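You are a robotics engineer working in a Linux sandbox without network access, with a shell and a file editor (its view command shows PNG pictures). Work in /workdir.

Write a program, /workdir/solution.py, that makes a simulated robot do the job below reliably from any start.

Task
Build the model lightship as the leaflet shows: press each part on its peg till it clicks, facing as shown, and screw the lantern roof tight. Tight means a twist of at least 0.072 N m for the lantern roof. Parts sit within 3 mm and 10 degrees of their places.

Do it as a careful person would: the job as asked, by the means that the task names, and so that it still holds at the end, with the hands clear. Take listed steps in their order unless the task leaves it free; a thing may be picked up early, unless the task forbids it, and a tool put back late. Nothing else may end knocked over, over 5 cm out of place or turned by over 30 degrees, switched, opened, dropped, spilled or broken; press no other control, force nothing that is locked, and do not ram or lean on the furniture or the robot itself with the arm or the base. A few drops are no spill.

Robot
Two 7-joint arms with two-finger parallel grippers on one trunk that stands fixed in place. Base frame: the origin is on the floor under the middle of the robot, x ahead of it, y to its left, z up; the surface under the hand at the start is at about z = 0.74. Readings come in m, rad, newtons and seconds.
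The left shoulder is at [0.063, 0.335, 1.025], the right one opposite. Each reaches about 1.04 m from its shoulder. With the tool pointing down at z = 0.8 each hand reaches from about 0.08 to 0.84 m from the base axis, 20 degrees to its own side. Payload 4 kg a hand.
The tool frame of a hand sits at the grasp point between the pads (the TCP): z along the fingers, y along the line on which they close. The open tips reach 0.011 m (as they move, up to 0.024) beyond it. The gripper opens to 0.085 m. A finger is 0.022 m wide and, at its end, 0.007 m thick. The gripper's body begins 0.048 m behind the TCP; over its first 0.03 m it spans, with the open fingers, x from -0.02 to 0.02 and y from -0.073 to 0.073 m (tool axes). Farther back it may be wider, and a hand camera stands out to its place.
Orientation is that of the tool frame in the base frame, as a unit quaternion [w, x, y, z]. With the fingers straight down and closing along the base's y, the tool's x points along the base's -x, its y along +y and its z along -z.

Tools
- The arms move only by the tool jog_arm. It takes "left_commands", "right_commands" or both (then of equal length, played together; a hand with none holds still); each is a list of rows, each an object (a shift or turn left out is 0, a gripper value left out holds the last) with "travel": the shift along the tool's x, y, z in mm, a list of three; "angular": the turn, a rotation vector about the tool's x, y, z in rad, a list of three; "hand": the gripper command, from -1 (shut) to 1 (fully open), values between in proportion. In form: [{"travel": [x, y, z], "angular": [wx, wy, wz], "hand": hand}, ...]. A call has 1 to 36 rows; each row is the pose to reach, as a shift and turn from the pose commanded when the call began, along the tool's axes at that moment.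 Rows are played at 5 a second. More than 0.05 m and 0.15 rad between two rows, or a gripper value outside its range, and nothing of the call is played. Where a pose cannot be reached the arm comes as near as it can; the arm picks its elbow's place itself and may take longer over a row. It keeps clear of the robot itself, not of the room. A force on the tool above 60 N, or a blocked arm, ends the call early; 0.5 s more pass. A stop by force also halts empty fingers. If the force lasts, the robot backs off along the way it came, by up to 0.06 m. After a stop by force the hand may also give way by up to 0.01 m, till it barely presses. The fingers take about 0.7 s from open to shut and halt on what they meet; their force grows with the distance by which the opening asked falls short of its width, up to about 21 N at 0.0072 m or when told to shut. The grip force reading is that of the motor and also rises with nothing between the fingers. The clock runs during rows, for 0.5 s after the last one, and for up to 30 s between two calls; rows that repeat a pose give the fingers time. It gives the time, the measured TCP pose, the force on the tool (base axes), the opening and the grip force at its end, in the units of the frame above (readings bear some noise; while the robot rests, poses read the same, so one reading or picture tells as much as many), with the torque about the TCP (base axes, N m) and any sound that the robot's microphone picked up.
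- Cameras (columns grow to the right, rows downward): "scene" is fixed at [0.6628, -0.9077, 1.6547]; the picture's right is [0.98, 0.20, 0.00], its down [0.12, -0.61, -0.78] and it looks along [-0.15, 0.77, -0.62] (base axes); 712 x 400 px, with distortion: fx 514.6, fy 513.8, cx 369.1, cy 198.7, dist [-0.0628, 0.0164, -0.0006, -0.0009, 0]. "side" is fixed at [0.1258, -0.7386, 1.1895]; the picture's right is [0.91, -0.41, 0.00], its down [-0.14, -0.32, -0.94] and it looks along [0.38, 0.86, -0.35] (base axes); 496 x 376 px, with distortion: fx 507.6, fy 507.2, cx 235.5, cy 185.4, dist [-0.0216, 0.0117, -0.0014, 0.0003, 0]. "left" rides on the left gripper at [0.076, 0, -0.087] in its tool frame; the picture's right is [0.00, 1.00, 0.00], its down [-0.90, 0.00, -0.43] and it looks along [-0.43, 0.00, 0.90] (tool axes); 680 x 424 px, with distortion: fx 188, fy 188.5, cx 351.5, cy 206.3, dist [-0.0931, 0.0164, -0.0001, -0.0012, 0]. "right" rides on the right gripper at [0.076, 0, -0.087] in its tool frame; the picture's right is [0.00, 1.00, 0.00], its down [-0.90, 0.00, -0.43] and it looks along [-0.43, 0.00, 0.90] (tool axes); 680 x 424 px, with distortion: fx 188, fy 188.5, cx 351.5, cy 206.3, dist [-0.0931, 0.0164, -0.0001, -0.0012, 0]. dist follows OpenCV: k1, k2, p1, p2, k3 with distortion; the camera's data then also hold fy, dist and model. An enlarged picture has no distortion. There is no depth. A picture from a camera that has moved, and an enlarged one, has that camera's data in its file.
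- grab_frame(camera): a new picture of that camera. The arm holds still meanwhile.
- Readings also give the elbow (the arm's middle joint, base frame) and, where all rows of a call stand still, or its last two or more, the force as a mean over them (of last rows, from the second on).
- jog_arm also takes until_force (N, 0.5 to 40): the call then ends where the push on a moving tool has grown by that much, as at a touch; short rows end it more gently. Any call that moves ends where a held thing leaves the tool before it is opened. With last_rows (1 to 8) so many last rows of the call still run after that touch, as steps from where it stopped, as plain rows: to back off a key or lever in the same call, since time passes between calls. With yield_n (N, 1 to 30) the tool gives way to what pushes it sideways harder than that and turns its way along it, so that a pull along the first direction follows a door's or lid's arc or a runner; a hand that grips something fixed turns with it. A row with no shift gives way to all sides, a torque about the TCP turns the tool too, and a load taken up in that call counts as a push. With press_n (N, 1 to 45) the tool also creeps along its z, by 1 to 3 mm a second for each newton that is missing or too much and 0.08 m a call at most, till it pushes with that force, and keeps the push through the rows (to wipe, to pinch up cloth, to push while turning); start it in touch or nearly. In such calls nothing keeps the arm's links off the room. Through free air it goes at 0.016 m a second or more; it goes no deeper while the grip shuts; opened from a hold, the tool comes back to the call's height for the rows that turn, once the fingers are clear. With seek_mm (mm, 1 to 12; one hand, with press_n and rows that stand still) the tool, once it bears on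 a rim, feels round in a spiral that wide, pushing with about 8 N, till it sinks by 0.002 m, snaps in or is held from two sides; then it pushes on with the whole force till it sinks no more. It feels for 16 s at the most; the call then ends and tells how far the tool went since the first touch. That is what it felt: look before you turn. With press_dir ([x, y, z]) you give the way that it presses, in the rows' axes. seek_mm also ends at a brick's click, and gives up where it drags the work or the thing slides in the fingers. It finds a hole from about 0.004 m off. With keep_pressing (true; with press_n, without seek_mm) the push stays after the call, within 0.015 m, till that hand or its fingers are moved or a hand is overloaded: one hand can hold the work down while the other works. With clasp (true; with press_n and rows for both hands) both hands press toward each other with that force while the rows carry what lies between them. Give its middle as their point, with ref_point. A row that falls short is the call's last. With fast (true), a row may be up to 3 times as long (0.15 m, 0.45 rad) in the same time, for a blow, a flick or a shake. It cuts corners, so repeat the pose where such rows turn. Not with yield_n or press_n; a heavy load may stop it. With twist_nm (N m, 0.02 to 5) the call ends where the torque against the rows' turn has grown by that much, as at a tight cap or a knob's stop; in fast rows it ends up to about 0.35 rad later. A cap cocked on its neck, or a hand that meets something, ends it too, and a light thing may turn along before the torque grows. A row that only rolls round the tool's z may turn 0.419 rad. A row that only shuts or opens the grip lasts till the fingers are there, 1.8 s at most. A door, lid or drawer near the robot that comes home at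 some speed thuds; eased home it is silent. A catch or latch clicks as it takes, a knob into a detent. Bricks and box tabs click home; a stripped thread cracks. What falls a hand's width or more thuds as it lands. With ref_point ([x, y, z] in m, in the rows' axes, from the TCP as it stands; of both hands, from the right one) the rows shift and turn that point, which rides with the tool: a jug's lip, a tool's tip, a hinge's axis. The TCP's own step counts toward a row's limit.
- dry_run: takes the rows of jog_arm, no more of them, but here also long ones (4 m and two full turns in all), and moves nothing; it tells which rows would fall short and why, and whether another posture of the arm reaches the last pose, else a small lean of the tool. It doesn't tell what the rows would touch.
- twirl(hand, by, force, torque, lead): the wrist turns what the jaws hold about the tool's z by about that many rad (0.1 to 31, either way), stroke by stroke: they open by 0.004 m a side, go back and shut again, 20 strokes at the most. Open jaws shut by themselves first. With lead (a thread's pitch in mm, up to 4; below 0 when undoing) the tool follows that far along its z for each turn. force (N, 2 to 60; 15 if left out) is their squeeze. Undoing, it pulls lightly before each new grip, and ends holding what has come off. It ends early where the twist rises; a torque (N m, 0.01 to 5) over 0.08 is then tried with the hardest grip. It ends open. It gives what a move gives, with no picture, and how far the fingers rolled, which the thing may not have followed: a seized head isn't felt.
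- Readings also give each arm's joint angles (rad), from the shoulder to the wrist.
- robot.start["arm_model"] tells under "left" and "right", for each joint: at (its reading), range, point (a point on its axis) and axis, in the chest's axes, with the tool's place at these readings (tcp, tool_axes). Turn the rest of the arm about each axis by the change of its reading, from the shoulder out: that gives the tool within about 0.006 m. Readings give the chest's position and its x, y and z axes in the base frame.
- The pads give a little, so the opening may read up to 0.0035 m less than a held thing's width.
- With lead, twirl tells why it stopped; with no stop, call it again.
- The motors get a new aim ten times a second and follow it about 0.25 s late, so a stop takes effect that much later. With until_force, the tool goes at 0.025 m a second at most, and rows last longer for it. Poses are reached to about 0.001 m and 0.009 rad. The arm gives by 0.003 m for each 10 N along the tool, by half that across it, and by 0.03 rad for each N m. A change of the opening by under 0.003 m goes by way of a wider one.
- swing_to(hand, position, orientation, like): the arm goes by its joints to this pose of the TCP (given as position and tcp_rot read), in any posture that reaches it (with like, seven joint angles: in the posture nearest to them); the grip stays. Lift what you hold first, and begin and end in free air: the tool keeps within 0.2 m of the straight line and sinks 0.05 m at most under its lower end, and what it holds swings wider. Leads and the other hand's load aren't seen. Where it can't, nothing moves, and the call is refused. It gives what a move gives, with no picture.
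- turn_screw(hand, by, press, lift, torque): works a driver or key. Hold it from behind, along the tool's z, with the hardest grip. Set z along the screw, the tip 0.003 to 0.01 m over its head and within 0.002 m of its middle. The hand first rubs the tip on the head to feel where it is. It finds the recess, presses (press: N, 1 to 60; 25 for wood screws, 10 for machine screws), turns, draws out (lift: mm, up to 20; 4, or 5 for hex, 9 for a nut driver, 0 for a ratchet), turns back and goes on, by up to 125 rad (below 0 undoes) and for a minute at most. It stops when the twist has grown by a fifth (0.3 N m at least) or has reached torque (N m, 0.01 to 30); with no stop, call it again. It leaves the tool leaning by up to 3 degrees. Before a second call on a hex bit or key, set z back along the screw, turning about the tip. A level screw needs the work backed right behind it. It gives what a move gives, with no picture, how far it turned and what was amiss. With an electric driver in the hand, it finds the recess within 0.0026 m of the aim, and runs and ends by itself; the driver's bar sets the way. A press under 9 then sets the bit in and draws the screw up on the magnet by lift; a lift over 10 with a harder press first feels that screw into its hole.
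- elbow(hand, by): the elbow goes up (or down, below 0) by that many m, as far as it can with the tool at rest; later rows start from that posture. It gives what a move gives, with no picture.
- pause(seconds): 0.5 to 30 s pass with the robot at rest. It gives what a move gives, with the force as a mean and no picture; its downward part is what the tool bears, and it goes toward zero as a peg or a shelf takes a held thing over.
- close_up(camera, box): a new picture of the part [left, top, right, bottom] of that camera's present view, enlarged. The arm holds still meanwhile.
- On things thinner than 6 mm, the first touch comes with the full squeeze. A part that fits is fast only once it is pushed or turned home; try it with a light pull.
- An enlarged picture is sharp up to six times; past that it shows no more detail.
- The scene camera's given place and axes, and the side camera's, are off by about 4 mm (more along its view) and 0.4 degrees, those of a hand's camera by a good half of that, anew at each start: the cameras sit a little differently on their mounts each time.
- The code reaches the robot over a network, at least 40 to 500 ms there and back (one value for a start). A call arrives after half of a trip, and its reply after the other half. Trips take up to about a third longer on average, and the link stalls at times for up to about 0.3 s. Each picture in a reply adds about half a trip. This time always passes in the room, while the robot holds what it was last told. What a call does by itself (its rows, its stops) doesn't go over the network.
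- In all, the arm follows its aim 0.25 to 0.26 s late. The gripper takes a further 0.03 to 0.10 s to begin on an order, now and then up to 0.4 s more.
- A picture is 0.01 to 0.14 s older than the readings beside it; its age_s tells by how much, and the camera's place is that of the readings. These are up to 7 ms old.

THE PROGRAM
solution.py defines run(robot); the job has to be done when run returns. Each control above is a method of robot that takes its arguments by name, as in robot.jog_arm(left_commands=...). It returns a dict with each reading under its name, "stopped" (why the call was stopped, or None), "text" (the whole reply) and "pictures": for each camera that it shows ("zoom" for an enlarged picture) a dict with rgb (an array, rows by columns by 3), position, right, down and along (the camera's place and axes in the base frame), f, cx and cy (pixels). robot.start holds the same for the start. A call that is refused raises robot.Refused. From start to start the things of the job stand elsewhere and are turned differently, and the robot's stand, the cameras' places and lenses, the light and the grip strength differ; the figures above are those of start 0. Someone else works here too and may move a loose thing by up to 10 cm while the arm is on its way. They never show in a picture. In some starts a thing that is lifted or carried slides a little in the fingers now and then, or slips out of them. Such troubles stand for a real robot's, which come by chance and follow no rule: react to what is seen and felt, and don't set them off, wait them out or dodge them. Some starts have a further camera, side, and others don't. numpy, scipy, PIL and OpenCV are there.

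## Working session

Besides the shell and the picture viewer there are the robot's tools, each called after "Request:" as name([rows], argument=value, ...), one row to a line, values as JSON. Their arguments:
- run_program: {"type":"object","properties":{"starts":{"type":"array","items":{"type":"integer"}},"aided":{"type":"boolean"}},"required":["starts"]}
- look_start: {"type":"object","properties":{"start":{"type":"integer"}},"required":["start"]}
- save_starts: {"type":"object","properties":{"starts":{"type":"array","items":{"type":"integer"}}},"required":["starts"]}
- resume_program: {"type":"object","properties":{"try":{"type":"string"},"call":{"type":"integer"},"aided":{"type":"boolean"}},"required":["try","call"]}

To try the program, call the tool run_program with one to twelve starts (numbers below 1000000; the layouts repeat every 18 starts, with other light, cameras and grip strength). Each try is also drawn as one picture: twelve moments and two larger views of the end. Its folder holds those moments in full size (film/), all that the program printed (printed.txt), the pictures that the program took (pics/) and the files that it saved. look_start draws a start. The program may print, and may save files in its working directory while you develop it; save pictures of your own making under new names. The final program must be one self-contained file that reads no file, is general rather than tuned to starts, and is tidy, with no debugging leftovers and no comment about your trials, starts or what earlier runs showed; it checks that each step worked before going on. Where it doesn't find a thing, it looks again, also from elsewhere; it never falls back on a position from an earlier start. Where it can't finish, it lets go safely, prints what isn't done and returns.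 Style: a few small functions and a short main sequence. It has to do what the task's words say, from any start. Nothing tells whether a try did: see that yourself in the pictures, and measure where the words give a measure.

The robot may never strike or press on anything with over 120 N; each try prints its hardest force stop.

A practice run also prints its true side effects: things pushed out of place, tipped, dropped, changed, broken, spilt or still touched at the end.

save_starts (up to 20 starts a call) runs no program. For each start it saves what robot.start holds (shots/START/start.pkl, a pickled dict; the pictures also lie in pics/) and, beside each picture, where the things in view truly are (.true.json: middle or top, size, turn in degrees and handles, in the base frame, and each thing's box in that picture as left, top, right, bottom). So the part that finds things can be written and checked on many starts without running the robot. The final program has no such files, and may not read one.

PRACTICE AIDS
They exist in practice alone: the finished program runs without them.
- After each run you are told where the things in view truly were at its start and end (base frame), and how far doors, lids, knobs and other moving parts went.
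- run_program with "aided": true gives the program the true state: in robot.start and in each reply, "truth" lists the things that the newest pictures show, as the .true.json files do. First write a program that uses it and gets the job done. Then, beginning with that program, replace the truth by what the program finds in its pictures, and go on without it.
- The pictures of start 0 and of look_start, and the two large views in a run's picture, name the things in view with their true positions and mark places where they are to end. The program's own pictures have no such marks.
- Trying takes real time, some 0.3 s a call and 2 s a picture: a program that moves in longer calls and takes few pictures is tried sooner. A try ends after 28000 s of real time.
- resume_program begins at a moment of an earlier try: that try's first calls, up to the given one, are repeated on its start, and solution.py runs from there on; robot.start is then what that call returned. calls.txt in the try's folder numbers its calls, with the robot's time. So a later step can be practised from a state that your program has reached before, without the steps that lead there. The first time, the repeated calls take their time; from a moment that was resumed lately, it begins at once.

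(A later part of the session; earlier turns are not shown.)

```bash
cd /workdir; python3 -c "
import json,glob
for s in range(18):
    th={}
    allt=[]
    for c in ['scene','side','left','right']:
        try: d=json.load(open(f'shots/{s}/pics/000_{c}.true.json'))
        except: print('no',c); continue
        for t in d['things']:
            k=(t['name'],tuple(t['centre']))
            th[k]=t
    print('== start',s,len(th))
    for k in sorted(th):
        t=th[k]; print('  %-16s'%t['name'],t['centre'],t['size'],t['yaw'],t['tilt'],t['foot_top_z'], {a:b for a,b in t.items() if a not in ['name','centre','size','yaw','tilt','foot_top_z','box']} or '')
"; python3 -c "
import numpy,scipy,cv2,PIL; print(numpy.__version__,scipy.__version__,cv2.__version__,PIL.__version__)"; which gcc g++ cc; python3 -c "import torch" ; python3 -c "import sklearn"; python3 -c "import matplotlib"
```

```text
== start 0 16
  beacon lens      [0.488, -0.234, 0.749] [0.015, 0.015, 0.019] -159.0 0 [0.74, 0.759] 
  deckhouse        [0.414, 0.181, 0.755] [0.084, 0.04, 0.03] -28.0 0 [0.74, 0.77] 
  fog horn         [0.494, 0.464, 0.757] [0.019, 0.018, 0.035] -177.0 0 [0.74, 0.775] 
  lantern roof     [0.297, 0.114, 0.752] [0.03, 0.03, 0.024] 37.0 0 [0.74, 0.764] 
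  lantern sleeve   [0.403, 0.023, 0.753] [0.025, 0.025, 0.026] -96.0 0 [0.74, 0.766] 
  lifeboat         [0.332, -0.018, 0.747] [0.045, 0.016, 0.015] 72.0 0 [0.74, 0.755] 
  lifeboat         [0.361, 0.369, 0.747] [0.045, 0.016, 0.015] 50.0 0 [0.74, 0.755] 
  light tower      [0.412, 0.26, 0.793] [0.03, 0.03, 0.107] -27.0 0 [0.74, 0.847] 
  lightship hull   [0.554, 0.11, 0.771] [0.42, 0.135, 0.062] -88.0 0 [0.74, 0.802] 
  mast             [0.493, -0.19, 0.8] [0.014, 0.014, 0.108] -90.0 0 [0.746, 0.854] 
  railed gallery   [0.716, -0.142, 0.746] [0.046, 0.046, 0.012] -119.0 0 [0.74, 0.752] 
  ship funnel      [0.438, 0.379, 0.761] [0.019, 0.019, 0.042] -124.0 0 [0.74, 0.782] 
  ventilator       [0.298, 0.302, 0.757] [0.014, 0.016, 0.034] -33.0 0 [0.74, 0.774] 
  ventilator       [0.381, -0.02, 0.757] [0.014, 0.016, 0.034] -178.0 0 [0.74, 0.774] 
  wheelhouse       [0.394, -0.075, 0.751] [0.026, 0.034, 0.022] -42.0 0 [0.74, 0.762] 
  windlass         [0.548, 0.436, 0.75] [0.016, 0.024, 0.02] -2.0 0 [0.74, 0.761] 
== start 1 16
  beacon lens      [0.353, -0.069, 0.749] [0.015, 0.015, 0.019] -125.0 0 [0.74, 0.759] 
  deckhouse        [0.641, 0.393, 0.755] [0.084, 0.04, 0.03] 129.0 0 [0.74, 0.77] 
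  fog horn         [0.351, 0.256, 0.757] [0.019, 0.018, 0.035] -52.0 0 [0.74, 0.775] 
  lantern roof     [0.608, -0.197, 0.752] [0.03, 0.03, 0.024] -1.0 0 [0.74, 0.764] 
  lantern sleeve   [0.371, -0.23, 0.753] [0.025, 0.025, 0.026] 70.0 0 [0.74, 0.766] 
  lifeboat         [0.302, 0.401, 0.747] [0.045, 0.016, 0.015] 4.0 0 [0.74, 0.755] 
  lifeboat         [0.322, 0.205, 0.747] [0.045, 0.016, 0.015] 165.0 0 [0.74, 0.755] 
  light tower      [0.35, 0.077, 0.793] [0.03, 0.03, 0.107] 88.0 0 [0.74, 0.847] 
  lightship hull   [0.506, 0.009, 0.771] [0.42, 0.135, 0.062] -91.0 0 [0.74, 0.802] 
  mast             [0.443, -0.24, 0.8] [0.014, 0.014, 0.108] -90.0 0 [0.746, 0.854] 
  railed gallery   [0.387, 0.014, 0.746] [0.046, 0.046, 0.012] -141.0 0 [0.74, 0.752] 
  ship funnel      [0.399, 0.157, 0.761] [0.019, 0.019, 0.042] -141.0 0 [0.74, 0.782] 
  ventilator       [0.299, -0.032, 0.757] [0.014, 0.016, 0.034] 87.0 0 [0.74, 0.774] 
  ventilator       [0.455, 0.257, 0.757] [0.014, 0.016, 0.034] 59.0 0 [0.74, 0.774] 
  wheelhouse       [0.467, 0.315, 0.751] [0.026, 0.034, 0.022] 54.0 0 [0.74, 0.762] 
  windlass         [0.577, 0.295, 0.75] [0.016, 0.024, 0.02] 60.0 0 [0.74, 0.761] 
== start 2 16
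  beacon lens      [0.285, -0.26, 0.749] [0.015, 0.015, 0.019] -18.0 0 [0.74, 0.759] 
  deckhouse        [0.347, 0.13, 0.755] [0.084, 0.04, 0.03] 180.0 0 [0.74, 0.77] 
  fog horn         [0.595, 0.338, 0.757] [0.019, 0.018, 0.035] -64.0 0 [0.74, 0.775] 
  lantern roof     [0.522, -0.293, 0.752] [0.03, 0.03, 0.024] 56.0 0 [0.74, 0.764] 
  lantern sleeve   [0.632, -0.231, 0.753] [0.025, 0.025, 0.026] 11.0 0 [0.74, 0.766] 
  lifeboat         [0.346, 0.219, 0.747] [0.045, 0.016, 0.015] -65.0 0 [0.74, 0.755] 
  lifeboat         [0.536, 0.282, 0.747] [0.045, 0.016, 0.015] 114.0 0 [0.74, 0.755] 
  light tower      [0.319, -0.003, 0.793] [0.03, 0.03, 0.107] -88.0 0 [0.74, 0.847] 
  lightship hull   [0.49, 0.03, 0.771] [0.42, 0.135, 0.062] -90.0 0 [0.74, 0.802] 
  mast             [0.443, -0.24, 0.8] [0.014, 0.014, 0.108] -90.0 0 [0.746, 0.854] 
  railed gallery   [0.369, -0.199, 0.746] [0.046, 0.046, 0.012] -164.0 0 [0.74, 0.752] 
  ship funnel      [0.265, 0.199, 0.761] [0.019, 0.019, 0.042] -21.0 0 [0.74, 0.782] 
  ventilator       [0.313, -0.093, 0.757] [0.014, 0.016, 0.034] -148.0 0 [0.74, 0.774] 
  ventilator       [0.349, -0.081, 0.757] [0.014, 0.016, 0.034] 119.0 0 [0.74, 0.774] 
  wheelhouse       [0.405, 0.411, 0.751] [0.026, 0.034, 0.022] 174.0 0 [0.74, 0.762] 
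  windlass         [0.328, 0.318, 0.75] [0.016, 0.024, 0.02] 22.0 0 [0.74, 0.761] 
== start 3 16
  beacon lens      [0.584, -0.122, 0.749] [0.015, 0.015, 0.019] -41.0 0 [0.74, 0.759] 
  deckhouse        [0.55, 0.118, 0.755] [0.084, 0.04, 0.03] -86.0 0 [0.74, 0.77] 
  fog horn         [0.698, 0.363, 0.757] [0.019, 0.018, 0.035] -78.0 0 [0.74, 0.775] 
  lantern roof     [0.49, -0.213, 0.752] [0.03, 0.03, 0.024] 137.0 0 [0.74, 0.764] 
  lantern sleeve   [0.432, -0.092, 0.753] [0.025, 0.025, 0.026] 161.0 0 [0.74, 0.766] 
  lifeboat         [0.471, 0.411, 0.747] [0.045, 0.016, 0.015] -33.0 0 [0.74, 0.755] 
  lifeboat         [0.633, 0.327, 0.747] [0.045, 0.016, 0.015] 43.0 0 [0.74, 0.755] 
  light tower      [0.552, 0.323, 0.793] [0.03, 0.03, 0.107] 100.0 0 [0.74, 0.847] 
  lightship hull   [0.685, 0.033, 0.771] [0.42, 0.135, 0.062] -91.0 0 [0.74, 0.802] 
  mast             [0.643, -0.24, 0.8] [0.014, 0.014, 0.108] -90.0 0 [0.746, 0.854] 
  railed gallery   [0.47, -0.008, 0.746] [0.046, 0.046, 0.012] 67.0 0 [0.74, 0.752] 
  ship funnel      [0.561, 0.237, 0.761] [0.019, 0.019, 0.042] 75.0 0 [0.74, 0.782] 
  ventilator       [0.456, 0.355, 0.757] [0.014, 0.016, 0.034] -64.0 0 [0.74, 0.774] 
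  ventilator       [0.577, -0.061, 0.757] [0.014, 0.016, 0.034] 45.0 0 [0.74, 0.774] 
  wheelhouse       [0.579, 0.014, 0.751] [0.026, 0.034, 0.022] 12.0 0 [0.74, 0.762] 
  windlass         [0.653, 0.272, 0.75] [0.016, 0.024, 0.02] 4.0 0 [0.74, 0.761] 
== start 4 16
  beacon lens      [0.38, 0.088, 0.749] [0.015, 0.015, 0.019] -174.0 0 [0.74, 0.759] 
  deckhouse        [0.366, 0.391, 0.755] [0.084, 0.04, 0.03] -105.0 0 [0.74, 0.77] 
  fog horn         [0.403, 0.298, 0.757] [0.019, 0.018, 0.035] 155.0 0 [0.74, 0.775] 
  lantern roof     [0.361, -0.099, 0.752] [0.03, 0.03, 0.024] 167.0 0 [0.74, 0.764] 
  lantern sleeve   [0.419, -0.106, 0.753] [0.025, 0.025, 0.026] -58.0 0 [0.74, 0.766] 
  lifeboat         [0.313, -0.034, 0.747] [0.045, 0.016, 0.015] -135.0 0 [0.74, 0.755] 
  lifeboat         [0.649, 0.327, 0.747] [0.045, 0.016, 0.015] -24.0 0 [0.74, 0.755] 
  light tower      [0.32, 0.308, 0.793] [0.03, 0.03, 0.107] -42.0 0 [0.74, 0.847] 
  lightship hull   [0.522, 0.056, 0.771] [0.42, 0.135, 0.062] -90.0 0 [0.74, 0.802] 
  mast             [0.493, -0.19, 0.8] [0.014, 0.014, 0.108] -90.0 0 [0.746, 0.854] 
  railed gallery   [0.345, -0.2, 0.746] [0.046, 0.046, 0.012] 52.0 0 [0.74, 0.752] 
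  ship funnel      [0.388, 0.149, 0.761] [0.019, 0.019, 0.042] -48.0 0 [0.74, 0.782] 
  ventilator       [0.355, 0.26, 0.757] [0.014, 0.016, 0.034] 111.0 0 [0.74, 0.774] 
  ventilator       [0.531, 0.316, 0.757] [0.014, 0.016, 0.034] -19.0 0 [0.74, 0.774] 
  wheelhouse       [0.329, 0.086, 0.751] [0.026, 0.034, 0.022] -61.0 0 [0.74, 0.762] 
  windlass         [0.54, 0.394, 0.75] [0.016, 0.024, 0.02] 166.0 0 [0.74, 0.761] 
== start 5 16
  beacon lens      [0.411, -0.078, 0.749] [0.015, 0.015, 0.019] -163.0 0 [0.74, 0.759] 
  deckhouse        [0.455, 0.171, 0.755] [0.084, 0.04, 0.03] 159.0 0 [0.74, 0.77] 
  fog horn         [0.363, 0.198, 0.757] [0.019, 0.018, 0.035] -136.0 0 [0.74, 0.775] 
  lantern roof     [0.352, -0.214, 0.752] [0.03, 0.03, 0.024] 9.0 0 [0.74, 0.764] 
  lantern sleeve   [0.592, -0.306, 0.753] [0.025, 0.025, 0.026] 50.0 0 [0.74, 0.766] 
  lifeboat         [0.587, 0.4, 0.747] [0.045, 0.016, 0.015] 56.0 0 [0.74, 0.755] 
  lifeboat         [0.63, 0.325, 0.747] [0.045, 0.016, 0.015] 84.0 0 [0.74, 0.755] 
  light tower      [0.336, 0.095, 0.793] [0.03, 0.03, 0.107] 108.0 0 [0.74, 0.847] 
  lightship hull   [0.605, 0.036, 0.771] [0.42, 0.135, 0.062] -88.0 0 [0.74, 0.802] 
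  mast             [0.543, -0.24, 0.8] [0.014, 0.014, 0.108] -90.0 0 [0.746, 0.854] 
  railed gallery   [0.487, -0.175, 0.746] [0.046, 0.046, 0.012] 86.0 0 [0.74, 0.752] 
  ship funnel      [0.76, 0.291, 0.761] [0.019, 0.019, 0.042] 54.0 0 [0.74, 0.782] 
  ventilator       [0.34, 0.259, 0.757] [0.014, 0.016, 0.034] -138.0 0 [0.74, 0.774] 
  ventilator       [0.486, 0.003, 0.757] [0.014, 0.016, 0.034] -53.0 0 [0.74, 0.774] 
  wheelhouse       [0.42, 0.072, 0.751] [0.026, 0.034, 0.022] 117.0 0 [0.74, 0.762] 
  windlass         [0.469, 0.233, 0.75] [0.016, 0.024, 0.02] -66.0 0 [0.74, 0.761] 
== start 6 16
  beacon lens      [0.587, -0.258, 0.749] [0.015, 0.015, 0.019] 109.0 0 [0.74, 0.759] 
  deckhouse        [0.523, 0.055, 0.755] [0.084, 0.04, 0.03] -97.0 0 [0.74, 0.77] 
  fog horn         [0.654, 0.333, 0.757] [0.019, 0.018, 0.035] -9.0 0 [0.74, 0.775] 
  lantern roof     [0.512, -0.172, 0.752] [0.03, 0.03, 0.024] -80.0 0 [0.74, 0.764] 
  lantern sleeve   [0.428, -0.075, 0.753] [0.025, 0.025, 0.026] -102.0 0 [0.74, 0.766] 
  lifeboat         [0.493, 0.408, 0.747] [0.045, 0.016, 0.015] 76.0 0 [0.74, 0.755] 
  lifeboat         [0.555, 0.247, 0.747] [0.045, 0.016, 0.015] -103.0 0 [0.74, 0.755] 
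  light tower      [0.446, 0.248, 0.793] [0.03, 0.03, 0.107] -143.0 0 [0.74, 0.847] 
  lightship hull   [0.681, 0.028, 0.771] [0.42, 0.135, 0.062] -87.0 0 [0.74, 0.802] 
  mast             [0.643, -0.24, 0.8] [0.014, 0.014, 0.108] -90.0 0 [0.746, 0.854] 
  railed gallery   [0.548, -0.04, 0.746] [0.046, 0.046, 0.012] 175.0 0 [0.74, 0.752] 
  ship funnel      [0.535, 0.158, 0.761] [0.019, 0.019, 0.042] -138.0 0 [0.74, 0.782] 
  ventilator       [0.437, 0.003, 0.757] [0.014, 0.016, 0.034] -46.0 0 [0.74, 0.774] 
  ventilator       [0.727, 0.284, 0.757] [0.014, 0.016, 0.034] -59.0 0 [0.74, 0.774] 
  wheelhouse       [0.705, 0.394, 0.751] [0.026, 0.034, 0.022] 10.0 0 [0.74, 0.762] 
  windlass         [0.905, 0.32, 0.75] [0.016, 0.024, 0.02] 8.0 0 [0.74, 0.761] 
== start 7 16
  beacon lens      [0.451, -0.007, 0.749] [0.015, 0.015, 0.019] 131.0 0 [0.74, 0.759] 
  deckhouse        [0.445, 0.393, 0.755] [0.084, 0.04, 0.03] 102.0 0 [0.74, 0.77] 
  fog horn         [0.392, 0.161, 0.757] [0.019, 0.018, 0.035] 164.0 0 [0.74, 0.775] 
  lantern roof     [0.381, -0.131, 0.752] [0.03, 0.03, 0.024] 68.0 0 [0.74, 0.764] 
  lantern sleeve   [0.347, 0.027, 0.753] [0.025, 0.025, 0.026] 11.0 0 [0.74, 0.766] 
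  lifeboat         [0.348, 0.387, 0.747] [0.045, 0.016, 0.015] 116.0 0 [0.74, 0.755] 
  lifeboat         [0.386, 0.223, 0.747] [0.045, 0.016, 0.015] -166.0 0 [0.74, 0.755] 
  light tower      [0.4, -0.304, 0.793] [0.03, 0.03, 0.107] -114.0 0 [0.74, 0.847] 
  lightship hull   [0.579, 0.039, 0.771] [0.42, 0.135, 0.062] -91.0 0 [0.74, 0.802] 
  mast             [0.543, -0.24, 0.8] [0.014, 0.014, 0.108] -90.0 0 [0.746, 0.854] 
  railed gallery   [0.767, -0.266, 0.746] [0.046, 0.046, 0.012] 155.0 0 [0.74, 0.752] 
  ship funnel      [0.539, 0.312, 0.761] [0.019, 0.019, 0.042] 26.0 0 [0.74, 0.782] 
  ventilator       [0.421, -0.059, 0.757] [0.014, 0.016, 0.034] -18.0 0 [0.74, 0.774] 
  ventilator       [0.449, 0.183, 0.757] [0.014, 0.016, 0.034] -153.0 0 [0.74, 0.774] 
  wheelhouse       [0.647, 0.428, 0.751] [0.026, 0.034, 0.022] 151.0 0 [0.74, 0.762] 
  windlass         [0.631, 0.376, 0.75] [0.016, 0.024, 0.02] 145.0 0 [0.74, 0.761] 
== start 8 16
  beacon lens      [0.43, -0.092, 0.749] [0.015, 0.015, 0.019] 4.0 0 [0.74, 0.759] 
  deckhouse        [0.383, 0.128, 0.755] [0.084, 0.04, 0.03] 68.0 0 [0.74, 0.77] 
  fog horn         [0.613, 0.314, 0.757] [0.019, 0.018, 0.035] 26.0 0 [0.74, 0.775] 
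  lantern roof     [0.308, 0.148, 0.752] [0.03, 0.03, 0.024] 146.0 0 [0.74, 0.764] 
  lantern sleeve   [0.289, -0.117, 0.753] [0.025, 0.025, 0.026] -51.0 0 [0.74, 0.766] 
  lifeboat         [0.416, 0.359, 0.747] [0.045, 0.016, 0.015] 11.0 0 [0.74, 0.755] 
  lifeboat         [0.599, 0.254, 0.747] [0.045, 0.016, 0.015] 48.0 0 [0.74, 0.755] 
  light tower      [0.329, 0.221, 0.793] [0.03, 0.03, 0.107] -100.0 0 [0.74, 0.847] 
  lightship hull   [0.543, 0.003, 0.771] [0.42, 0.135, 0.062] -93.0 0 [0.74, 0.802] 
  mast             [0.493, -0.24, 0.8] [0.014, 0.014, 0.108] -90.0 0 [0.746, 0.854] 
  railed gallery   [0.692, -0.282, 0.746] [0.046, 0.046, 0.012] 2.0 0 [0.74, 0.752] 
  ship funnel      [0.364, 0.048, 0.761] [0.019, 0.019, 0.042] -39.0 0 [0.74, 0.782] 
  ventilator       [0.347, -0.04, 0.757] [0.014, 0.016, 0.034] 113.0 0 [0.74, 0.774] 
  ventilator       [0.435, 0.201, 0.757] [0.014, 0.016, 0.034] 83.0 0 [0.74, 0.774] 
  wheelhouse       [0.432, -0.027, 0.751] [0.026, 0.034, 0.022] -170.0 0 [0.74, 0.762] 
  windlass         [0.459, 0.245, 0.75] [0.016, 0.024, 0.02] -135.0 0 [0.74, 0.761] 
== start 9 16
  beacon lens      [0.422, -0.307, 0.749] [0.015, 0.015, 0.019] -157.0 0 [0.74, 0.759] 
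  deckhouse        [0.484, 0.418, 0.755] [0.084, 0.04, 0.03] 144.0 0 [0.74, 0.77] 
  fog horn         [0.461, 0.34, 0.757] [0.019, 0.018, 0.035] -107.0 0 [0.74, 0.775] 
  lantern roof     [0.463, -0.059, 0.752] [0.03, 0.03, 0.024] 136.0 0 [0.74, 0.764] 
  lantern sleeve   [0.468, 0.062, 0.753] [0.025, 0.025, 0.026] -173.0 0 [0.74, 0.766] 
  lifeboat         [0.45, 0.158, 0.747] [0.045, 0.016, 0.015] -165.0 0 [0.74, 0.755] 
  lifeboat         [0.514, 0.331, 0.747] [0.045, 0.016, 0.015] -158.0 0 [0.74, 0.755] 
  light tower      [0.426, 0.007, 0.793] [0.03, 0.03, 0.107] -150.0 0 [0.74, 0.847] 
  lightship hull   [0.583, 0.006, 0.771] [0.42, 0.135, 0.062] -94.0 0 [0.74, 0.802] 
  mast             [0.543, -0.24, 0.8] [0.014, 0.014, 0.108] -90.0 0 [0.746, 0.854] 
  railed gallery   [0.377, 0.12, 0.746] [0.046, 0.046, 0.012] 178.0 0 [0.74, 0.752] 
  ship funnel      [0.346, 0.258, 0.761] [0.019, 0.019, 0.042] -57.0 0 [0.74, 0.782] 
  ventilator       [0.337, 0.32, 0.757] [0.014, 0.016, 0.034] -54.0 0 [0.74, 0.774] 
  ventilator       [0.459, -0.168, 0.757] [0.014, 0.016, 0.034] -7.0 0 [0.74, 0.774] 
  wheelhouse       [0.429, 0.272, 0.751] [0.026, 0.034, 0.022] -172.0 0 [0.74, 0.762] 
  windlass         [0.416, 0.224, 0.75] [0.016, 0.024, 0.02] 56.0 0 [0.74, 0.761] 
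== start 10 16
  beacon lens      [0.353, -0.174, 0.749] [0.015, 0.015, 0.019] 73.0 0 [0.74, 0.759] 
  deckhouse        [0.558, 0.382, 0.755] [0.084, 0.04, 0.03] 6.0 0 [0.74, 0.77] 
  fog horn         [0.467, 0.349, 0.757] [0.019, 0.018, 0.035] 135.0 0 [0.74, 0.775] 
  lantern roof     [0.3, -0.177, 0.752] [0.03, 0.03, 0.024] -104.0 0 [0.74, 0.764] 
  lantern sleeve   [0.339, 0.205, 0.753] [0.025, 0.025, 0.026] -22.0 0 [0.74, 0.766] 
  lifeboat         [0.254, -0.005, 0.747] [0.045, 0.016, 0.015] 119.0 0 [0.74, 0.755] 
  lifeboat         [0.326, 0.35, 0.747] [0.045, 0.016, 0.015] -69.0 0 [0.74, 0.755] 
  light tower      [0.352, 0.106, 0.793] [0.03, 0.03, 0.107] -115.0 0 [0.74, 0.847] 
  lightship hull   [0.471, 0.099, 0.771] [0.42, 0.135, 0.062] -90.0 0 [0.74, 0.802] 
  mast             [0.443, -0.19, 0.8] [0.014, 0.014, 0.108] -90.0 0 [0.746, 0.854] 
  railed gallery   [0.343, -0.103, 0.746] [0.046, 0.046, 0.012] -27.0 0 [0.74, 0.752] 
  ship funnel      [0.584, 0.213, 0.761] [0.019, 0.019, 0.042] -99.0 0 [0.74, 0.782] 
  ventilator       [0.241, 0.41, 0.757] [0.014, 0.016, 0.034] -57.0 0 [0.74, 0.774] 
  ventilator       [0.276, 0.06, 0.757] [0.014, 0.016, 0.034] -95.0 0 [0.74, 0.774] 
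  wheelhouse       [0.261, 0.28, 0.751] [0.026, 0.034, 0.022] -125.0 0 [0.74, 0.762] 
  windlass         [0.412, 0.449, 0.75] [0.016, 0.024, 0.02] -88.0 0 [0.74, 0.761] 
== start 11 16
  beacon lens      [0.258, -0.258, 0.749] [0.015, 0.015, 0.019] -127.0 0 [0.74, 0.759] 
  deckhouse        [0.322, 0.36, 0.755] [0.084, 0.04, 0.03] 140.0 0 [0.74, 0.77] 
  fog horn         [0.556, 0.353, 0.757] [0.019, 0.018, 0.035] -62.0 0 [0.74, 0.775] 
  lantern roof     [0.288, -0.205, 0.752] [0.03, 0.03, 0.024] -75.0 0 [0.74, 0.764] 
  lantern sleeve   [0.379, -0.321, 0.753] [0.025, 0.025, 0.026] -105.0 0 [0.74, 0.766] 
  lifeboat         [0.266, -0.028, 0.747] [0.045, 0.016, 0.015] -126.0 0 [0.74, 0.755] 
  lifeboat         [0.288, -0.129, 0.747] [0.045, 0.016, 0.015] 78.0 0 [0.74, 0.755] 
  light tower      [0.337, -0.087, 0.793] [0.03, 0.03, 0.107] -110.0 0 [0.74, 0.847] 
  lightship hull   [0.499, 0.021, 0.771] [0.42, 0.135, 0.062] -92.0 0 [0.74, 0.802] 
  mast             [0.443, -0.24, 0.8] [0.014, 0.014, 0.108] -90.0 0 [0.746, 0.854] 
  railed gallery   [0.343, 0.203, 0.746] [0.046, 0.046, 0.012] 93.0 0 [0.74, 0.752] 
  ship funnel      [0.391, 0.036, 0.761] [0.019, 0.019, 0.042] 162.0 0 [0.74, 0.782] 
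  ventilator       [0.331, -0.197, 0.757] [0.014, 0.016, 0.034] 160.0 0 [0.74, 0.774] 
  ventilator       [0.554, 0.282, 0.757] [0.014, 0.016, 0.034] -13.0 0 [0.74, 0.774] 
  wheelhouse       [0.327, 0.003, 0.751] [0.026, 0.034, 0.022] -35.0 0 [0.74, 0.762] 
  windlass         [0.487, 0.351, 0.75] [0.016, 0.024, 0.02] -123.0 0 [0.74, 0.761] 
== start 12 16
  beacon lens      [0.345, -0.034, 0.749] [0.015, 0.015, 0.019] 133.0 0 [0.74, 0.759] 
  deckhouse        [0.49, 0.447, 0.755] [0.084, 0.04, 0.03] -83.0 0 [0.74, 0.77] 
  fog horn         [0.334, 0.292, 0.757] [0.019, 0.018, 0.035] -8.0 0 [0.74, 0.775] 
  lantern roof     [0.294, -0.009, 0.752] [0.03, 0.03, 0.024] 115.0 0 [0.74, 0.764] 
  lantern sleeve   [0.375, 0.029, 0.753] [0.025, 0.025, 0.026] -115.0 0 [0.74, 0.766] 
  lifeboat         [0.249, 0.254, 0.747] [0.045, 0.016, 0.015] -138.0 0 [0.74, 0.755] 
  lifeboat         [0.31, 0.09, 0.747] [0.045, 0.016, 0.015] 120.0 0 [0.74, 0.755] 
  light tower      [0.379, 0.109, 0.793] [0.03, 0.03, 0.107] 107.0 0 [0.74, 0.847] 
  lightship hull   [0.487, 0.072, 0.771] [0.42, 0.135, 0.062] -89.0 0 [0.74, 0.802] 
  mast             [0.443, -0.19, 0.8] [0.014, 0.014, 0.108] -90.0 0 [0.746, 0.854] 
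  railed gallery   [0.308, -0.176, 0.746] [0.046, 0.046, 0.012] 55.0 0 [0.74, 0.752] 
  ship funnel      [0.324, 0.339, 0.761] [0.019, 0.019, 0.042] -53.0 0 [0.74, 0.782] 
  ventilator       [0.234, 0.348, 0.757] [0.014, 0.016, 0.034] -148.0 0 [0.74, 0.774] 
  ventilator       [0.377, 0.414, 0.757] [0.014, 0.016, 0.034] 66.0 0 [0.74, 0.774] 
  wheelhouse       [0.324, 0.246, 0.751] [0.026, 0.034, 0.022] -161.0 0 [0.74, 0.762] 
  windlass         [0.285, 0.415, 0.75] [0.016, 0.024, 0.02] -15.0 0 [0.74, 0.761] 
== start 13 16
  beacon lens      [0.375, 0.219, 0.749] [0.015, 0.015, 0.019] -116.0 0 [0.74, 0.759] 
  deckhouse        [0.453, 0.191, 0.755] [0.084, 0.04, 0.03] -101.0 0 [0.74, 0.77] 
  fog horn         [0.513, 0.473, 0.757] [0.019, 0.018, 0.035] 63.0 0 [0.74, 0.775] 
  lantern roof     [0.445, 0.099, 0.752] [0.03, 0.03, 0.024] -56.0 0 [0.74, 0.764] 
  lantern sleeve   [0.364, -0.196, 0.753] [0.025, 0.025, 0.026] 10.0 0 [0.74, 0.766] 
  lifeboat         [0.432, 0.335, 0.747] [0.045, 0.016, 0.015] -45.0 0 [0.74, 0.755] 
  lifeboat         [0.607, 0.446, 0.747] [0.045, 0.016, 0.015] -167.0 0 [0.74, 0.755] 
  light tower      [0.442, -0.091, 0.793] [0.03, 0.03, 0.107] 174.0 0 [0.74, 0.847] 
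  lightship hull   [0.587, 0.098, 0.771] [0.42, 0.135, 0.062] -92.0 0 [0.74, 0.802] 
  mast             [0.543, -0.19, 0.8] [0.014, 0.014, 0.108] -90.0 0 [0.746, 0.854] 
  railed gallery   [0.374, -0.031, 0.746] [0.046, 0.046, 0.012] -161.0 0 [0.74, 0.752] 
  ship funnel      [0.407, 0.273, 0.761] [0.019, 0.019, 0.042] 26.0 0 [0.74, 0.782] 
  ventilator       [0.36, 0.175, 0.757] [0.014, 0.016, 0.034] -7.0 0 [0.74, 0.774] 
  ventilator       [0.632, 0.381, 0.757] [0.014, 0.016, 0.034] -151.0 0 [0.74, 0.774] 
  wheelhouse       [0.54, 0.358, 0.751] [0.026, 0.034, 0.022] -36.0 0 [0.74, 0.762] 
  windlass         [0.691, 0.243, 0.75] [0.016, 0.024, 0.02] 41.0 0 [0.74, 0.761] 
== start 14 16
  beacon lens      [0.297, 0.186, 0.749] [0.015, 0.015, 0.019] 43.0 0 [0.74, 0.759] 
  deckhouse        [0.576, 0.415, 0.755] [0.084, 0.04, 0.03] -135.0 0 [0.74, 0.77] 
  fog horn         [0.367, 0.128, 0.757] [0.019, 0.018, 0.035] 147.0 0 [0.74, 0.775] 
  lantern roof     [0.327, -0.196, 0.752] [0.03, 0.03, 0.024] 11.0 0 [0.74, 0.764] 
  lantern sleeve   [0.351, -0.1, 0.753] [0.025, 0.025, 0.026] -164.0 0 [0.74, 0.766] 
  lifeboat         [0.29, 0.333, 0.747] [0.045, 0.016, 0.015] 53.0 0 [0.74, 0.755] 
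  lifeboat         [0.455, 0.445, 0.747] [0.045, 0.016, 0.015] 23.0 0 [0.74, 0.755] 
  light tower      [0.375, 0.244, 0.793] [0.03, 0.03, 0.107] 82.0 0 [0.74, 0.847] 
  lightship hull   [0.507, 0.128, 0.771] [0.42, 0.135, 0.062] -90.0 0 [0.74, 0.802] 
  mast             [0.443, -0.14, 0.8] [0.014, 0.014, 0.108] -90.0 0 [0.746, 0.854] 
  railed gallery   [0.389, 0.051, 0.746] [0.046, 0.046, 0.012] -92.0 0 [0.74, 0.752] 
  ship funnel      [0.346, 0.351, 0.761] [0.019, 0.019, 0.042] -178.0 0 [0.74, 0.782] 
  ventilator       [0.226, 0.354, 0.757] [0.014, 0.016, 0.034] 51.0 0 [0.74, 0.774] 
  ventilator       [0.356, -0.025, 0.757] [0.014, 0.016, 0.034] 148.0 0 [0.74, 0.774] 
  wheelhouse       [0.265, 0.049, 0.751] [0.026, 0.034, 0.022] -55.0 0 [0.74, 0.762] 
  windlass         [0.394, 0.418, 0.75] [0.016, 0.024, 0.02] 174.0 0 [0.74, 0.761] 
== start 15 16
  beacon lens      [0.373, 0.183, 0.749] [0.015, 0.015, 0.019] -117.0 0 [0.74, 0.759] 
  deckhouse        [0.705, 0.419, 0.755] [0.084, 0.04, 0.03] 116.0 0 [0.74, 0.77] 
  fog horn         [0.453, 0.348, 0.757] [0.019, 0.018, 0.035] -35.0 0 [0.74, 0.775] 
  lantern roof     [0.399, -0.044, 0.752] [0.03, 0.03, 0.024] -81.0 0 [0.74, 0.764] 
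  lantern sleeve   [0.321, -0.094, 0.753] [0.025, 0.025, 0.026] 51.0 0 [0.74, 0.766] 
  lifeboat         [0.409, 0.246, 0.747] [0.045, 0.016, 0.015] 67.0 0 [0.74, 0.755] 
  lifeboat         [0.601, 0.419, 0.747] [0.045, 0.016, 0.015] -150.0 0 [0.74, 0.755] 
  light tower      [0.358, 0.419, 0.793] [0.03, 0.03, 0.107] -108.0 0 [0.74, 0.847] 
  lightship hull   [0.557, 0.115, 0.771] [0.42, 0.135, 0.062] -91.0 0 [0.74, 0.802] 
  mast             [0.493, -0.19, 0.8] [0.014, 0.014, 0.108] -90.0 0 [0.746, 0.854] 
  railed gallery   [0.393, -0.108, 0.746] [0.046, 0.046, 0.012] -84.0 0 [0.74, 0.752] 
  ship funnel      [0.439, 0.194, 0.761] [0.019, 0.019, 0.042] -177.0 0 [0.74, 0.782] 
  ventilator       [0.452, 0.002, 0.757] [0.014, 0.016, 0.034] -23.0 0 [0.74, 0.774] 
  ventilator       [0.459, 0.044, 0.757] [0.014, 0.016, 0.034] -178.0 0 [0.74, 0.774] 
  wheelhouse       [0.301, 0.155, 0.751] [0.026, 0.034, 0.022] 146.0 0 [0.74, 0.762] 
  windlass         [0.338, 0.349, 0.75] [0.016, 0.024, 0.02] 66.0 0 [0.74, 0.761] 
== start 16 16
  beacon lens      [0.378, 0.08, 0.749] [0.015, 0.015, 0.019] -64.0 0 [0.74, 0.759] 
  deckhouse        [0.366, -0.048, 0.755] [0.084, 0.04, 0.03] -88.0 0 [0.74, 0.77] 
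  fog horn         [0.632, 0.28, 0.757] [0.019, 0.018, 0.035] 2.0 0 [0.74, 0.775] 
  lantern roof     [0.471, -0.019, 0.752] [0.03, 0.03, 0.024] -29.0 0 [0.74, 0.764] 
  lantern sleeve   [0.709, -0.287, 0.753] [0.025, 0.025, 0.026] 64.0 0 [0.74, 0.766] 
  lifeboat         [0.434, 0.306, 0.747] [0.045, 0.016, 0.015] 122.0 0 [0.74, 0.755] 
  lifeboat         [0.468, 0.111, 0.747] [0.045, 0.016, 0.015] -63.0 0 [0.74, 0.755] 
  light tower      [0.388, 0.245, 0.793] [0.03, 0.03, 0.107] -39.0 0 [0.74, 0.847] 
  lightship hull   [0.595, 0.005, 0.771] [0.42, 0.135, 0.062] -90.0 0 [0.74, 0.802] 
  mast             [0.543, -0.24, 0.8] [0.014, 0.014, 0.108] -90.0 0 [0.746, 0.854] 
  railed gallery   [0.477, -0.214, 0.746] [0.046, 0.046, 0.012] 98.0 0 [0.74, 0.752] 
  ship funnel      [0.468, -0.084, 0.761] [0.019, 0.019, 0.042] -92.0 0 [0.74, 0.782] 
  ventilator       [0.369, -0.269, 0.757] [0.014, 0.016, 0.034] 93.0 0 [0.74, 0.774] 
  ventilator       [0.418, 0.199, 0.757] [0.014, 0.016, 0.034] 0.0 0 [0.74, 0.774] 
  wheelhouse       [0.554, 0.287, 0.751] [0.026, 0.034, 0.022] -79.0 0 [0.74, 0.762] 
  windlass         [0.44, 0.392, 0.75] [0.016, 0.024, 0.02] -139.0 0 [0.74, 0.761] 
== start 17 16
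  beacon lens      [0.291, -0.019, 0.749] [0.015, 0.015, 0.019] -178.0 0 [0.74, 0.759] 
  deckhouse        [0.4, 0.151, 0.755] [0.084, 0.04, 0.03] 14.0 0 [0.74, 0.77] 
  fog horn         [0.313, 0.219, 0.757] [0.019, 0.018, 0.035] -83.0 0 [0.74, 0.775] 
  lantern roof     [0.364, -0.092, 0.752] [0.03, 0.03, 0.024] 86.0 0 [0.74, 0.764] 
  lantern sleeve   [0.388, -0.15, 0.753] [0.025, 0.025, 0.026] -18.0 0 [0.74, 0.766] 
  lifeboat         [0.53, 0.327, 0.747] [0.045, 0.016, 0.015] -180.0 0 [0.74, 0.755] 
  lifeboat         [0.58, 0.416, 0.747] [0.045, 0.016, 0.015] 120.0 0 [0.74, 0.755] 
  light tower      [0.369, -0.003, 0.793] [0.03, 0.03, 0.107] 82.0 0 [0.74, 0.847] 
  lightship hull   [0.54, 0.08, 0.771] [0.42, 0.135, 0.062] -90.0 0 [0.74, 0.802] 
  mast             [0.493, -0.19, 0.8] [0.014, 0.014, 0.108] -90.0 0 [0.746, 0.854] 
  railed gallery   [0.7, -0.188, 0.746] [0.046, 0.046, 0.012] -149.0 0 [0.74, 0.752] 
  ship funnel      [0.299, 0.365, 0.761] [0.019, 0.019, 0.042] -131.0 0 [0.74, 0.782] 
  ventilator       [0.374, 0.071, 0.757] [0.014, 0.016, 0.034] 79.0 0 [0.74, 0.774] 
  ventilator       [0.431, -0.244, 0.757] [0.014, 0.016, 0.034] -85.0 0 [0.74, 0.774] 
  wheelhouse       [0.378, 0.284, 0.751] [0.026, 0.034, 0.022] -102.0 0 [0.74, 0.762] 
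  windlass         [0.43, 0.351, 0.75] [0.016, 0.024, 0.02] 97.0 0 [0.74, 0.761] 
2.3.5 1.16.1 4.12.0 12.3.0which: no gcc in (/usr/local/sbin:/usr/local/bin:/usr/sbin:/usr/bin:/sbin:/bin)
which: no g++ in (/usr/local/sbin:/usr/local/bin:/usr/sbin:/usr/bin:/sbin:/bin)
which: no cc in (/usr/local/sbin:/usr/local/bin:/usr/sbin:/usr/bin:/sbin:/bin)
Traceback (most recent call last):
  File "<string>", line 1, in <module>
    import torch
ModuleNotFoundError: No module named 'torch'
Traceback (most recent call last):
  File "<string>", line 1, in <module>
    import sklearn
ModuleNotFoundError: No module named 'sklearn'
Traceback (most recent call last):
  File "<string>", line 1, in <module>
    import matplotlib
ModuleNotFoundError: No module named 'matplotlib'
```

```bash
cd /workdir; mkdir -p v; python3 -c "
import pickle,numpy as np
from PIL import Image
for g in range(3):
    W=Image.new('RGB',(712*2,400*3))
    for i in range(6):
        d=pickle.load(open(f'shots/{g*6+i}/start.pkl','rb'))
        im=Image.fromarray(d['pictures']['scene']['rgb']); print(g*6+i,im.size,d['pictures']['scene']['position'],d['pictures']['scene']['f'],d['pictures']['left']['f'],d['pictures']['left']['rgb'].shape,list(d['pictures']),d['left_position'],d['right_position'],d['chest position'])
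        W.paste(im,(712*(i%2),400*(i//2)))
    W.save(f'v/scenes{g}.png')
"
```

```text
0 (712, 400) [ 0.6628 -0.9077  1.6547] 514.6 188.0 (424, 680, 3) ['scene', 'right', 'left', 'side'] [0.4573, 0.4289, 1.0243] [0.3748, -0.0329, 1.0493] [-0.0, 0.0, 1.0249]
1 (712, 400) [ 0.1505 -0.627   1.3673] 486.0 188.0 (424, 680, 3) ['scene', 'right', 'left', 'side'] [0.4344, 0.3264, 1.1009] [0.4456, -0.1135, 1.0484] [-0.0, 0.0, 1.0248]
2 (712, 400) [-0.0691 -0.3771  1.5933] 446.8 188.0 (424, 680, 3) ['scene', 'right', 'left', 'side'] [0.4719, 0.2698, 1.0926] [0.4991, -0.2148, 1.0164] [-0.0, 0.0001, 1.0249]
3 (712, 400) [-0.0612 -0.3655  1.4987] 513.8 188.0 (424, 680, 3) ['scene', 'right', 'left', 'side'] [0.4727, 0.2681, 1.0573] [0.516, -0.1706, 1.0293] [-0.0, -0.0001, 1.0249]
4 (712, 400) [ 0.8247 -0.2316  1.5545] 392.8 188.0 (424, 680, 3) ['scene', 'right', 'left', 'side'] [0.4309, 0.4555, 1.0656] [0.4549, -0.0677, 1.0277] [0.0002, 0.0, 1.0247]
5 (712, 400) [ 0.3337 -0.6962  1.41  ] 460.3 188.0 (424, 680, 3) ['scene', 'right', 'left', 'side'] [0.4826, 0.3402, 1.0069] [0.4546, -0.0686, 1.0722] [-0.0001, 0.0, 1.0248]
6 (712, 400) [ 0.3542 -0.6744  1.3876] 462.8 188.0 (424, 680, 3) ['scene', 'right', 'left', 'side'] [0.4787, 0.2569, 1.0167] [0.4426, -0.1257, 1.0476] [-0.0001, -0.0001, 1.0248]
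7 (712, 400) [ 0.8043 -0.7032  1.4136] 389.0 188.0 (424, 680, 3) ['scene', 'right', 'left', 'side'] [0.5147, 0.358, 1.0185] [0.5111, -0.1847, 1.0118] [-0.0, 0.0001, 1.0248]
8 (712, 400) [ 0.1478 -0.7001  1.457 ] 514.6 188.0 (424, 680, 3) ['scene', 'right', 'left', 'side'] [0.4689, 0.2746, 1.0479] [0.4467, -0.1093, 1.0782] [0.0001, 0.0, 1.0248]
9 (712, 400) [0.0153 0.0053 1.4929] 324.2 188.0 (424, 680, 3) ['scene', 'right', 'left', 'side'] [0.5112, 0.3631, 1.0238] [0.45, -0.0943, 1.0442] [-0.0001, -0.0001, 1.0249]
10 (712, 400) [ 0.7585 -0.2169  1.5591] 424.7 188.0 (424, 680, 3) ['scene', 'right', 'left', 'side'] [0.4795, 0.4341, 1.0606] [0.3759, -0.0122, 1.0125] [0.0, -0.0, 1.0248]
11 (712, 400) [-0.1313 -0.4185  1.5444] 489.8 188.0 (424, 680, 3) ['scene', 'right', 'left', 'side'] [0.4146, 0.1986, 1.0872] [0.4392, -0.1367, 1.042] [0.0001, -0.0001, 1.0248]
12 (712, 400) [ 0.7018 -0.4066  1.4759] 382.0 188.0 (424, 680, 3) ['scene', 'right', 'left', 'side'] [0.4372, 0.4497, 1.1008] [0.376, 0.0041, 1.0469] [0.0001, -0.0001, 1.0247]
13 (712, 400) [ 0.4798 -0.5315  1.4519] 463.6 188.0 (424, 680, 3) ['scene', 'right', 'left', 'side'] [0.5174, 0.3543, 1.0173] [0.3755, -0.0187, 1.027] [-0.0001, -0.0002, 1.0246]
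14 (712, 400) [ 0.0029 -0.2119  1.6304] 487.7 188.0 (424, 680, 3) ['scene', 'right', 'left', 'side'] [0.5308, 0.312, 1.0064] [0.4534, -0.0757, 1.0922] [-0.0, -0.0, 1.0249]
15 (712, 400) [ 0.6293 -0.3844  1.6026] 431.0 188.0 (424, 680, 3) ['scene', 'right', 'left', 'side'] [0.46, 0.4265, 1.0726] [0.3754, -0.0252, 1.0211] [0.0, -0.0002, 1.0248]
16 (712, 400) [ 0.1494 -0.6969  1.3985] 487.5 188.0 (424, 680, 3) ['scene', 'right', 'left', 'side'] [0.4964, 0.2213, 0.9997] [0.4258, -0.1741, 1.0622] [0.0002, 0.0, 1.0247]
17 (712, 400) [ 0.2501 -0.6895  1.4257] 514.6 188.0 (424, 680, 3) ['scene', 'right', 'left', 'side'] [0.4307, 0.1606, 1.0627] [0.4197, -0.1879, 1.0849] [0.0001, 0.0, 1.0248]
```

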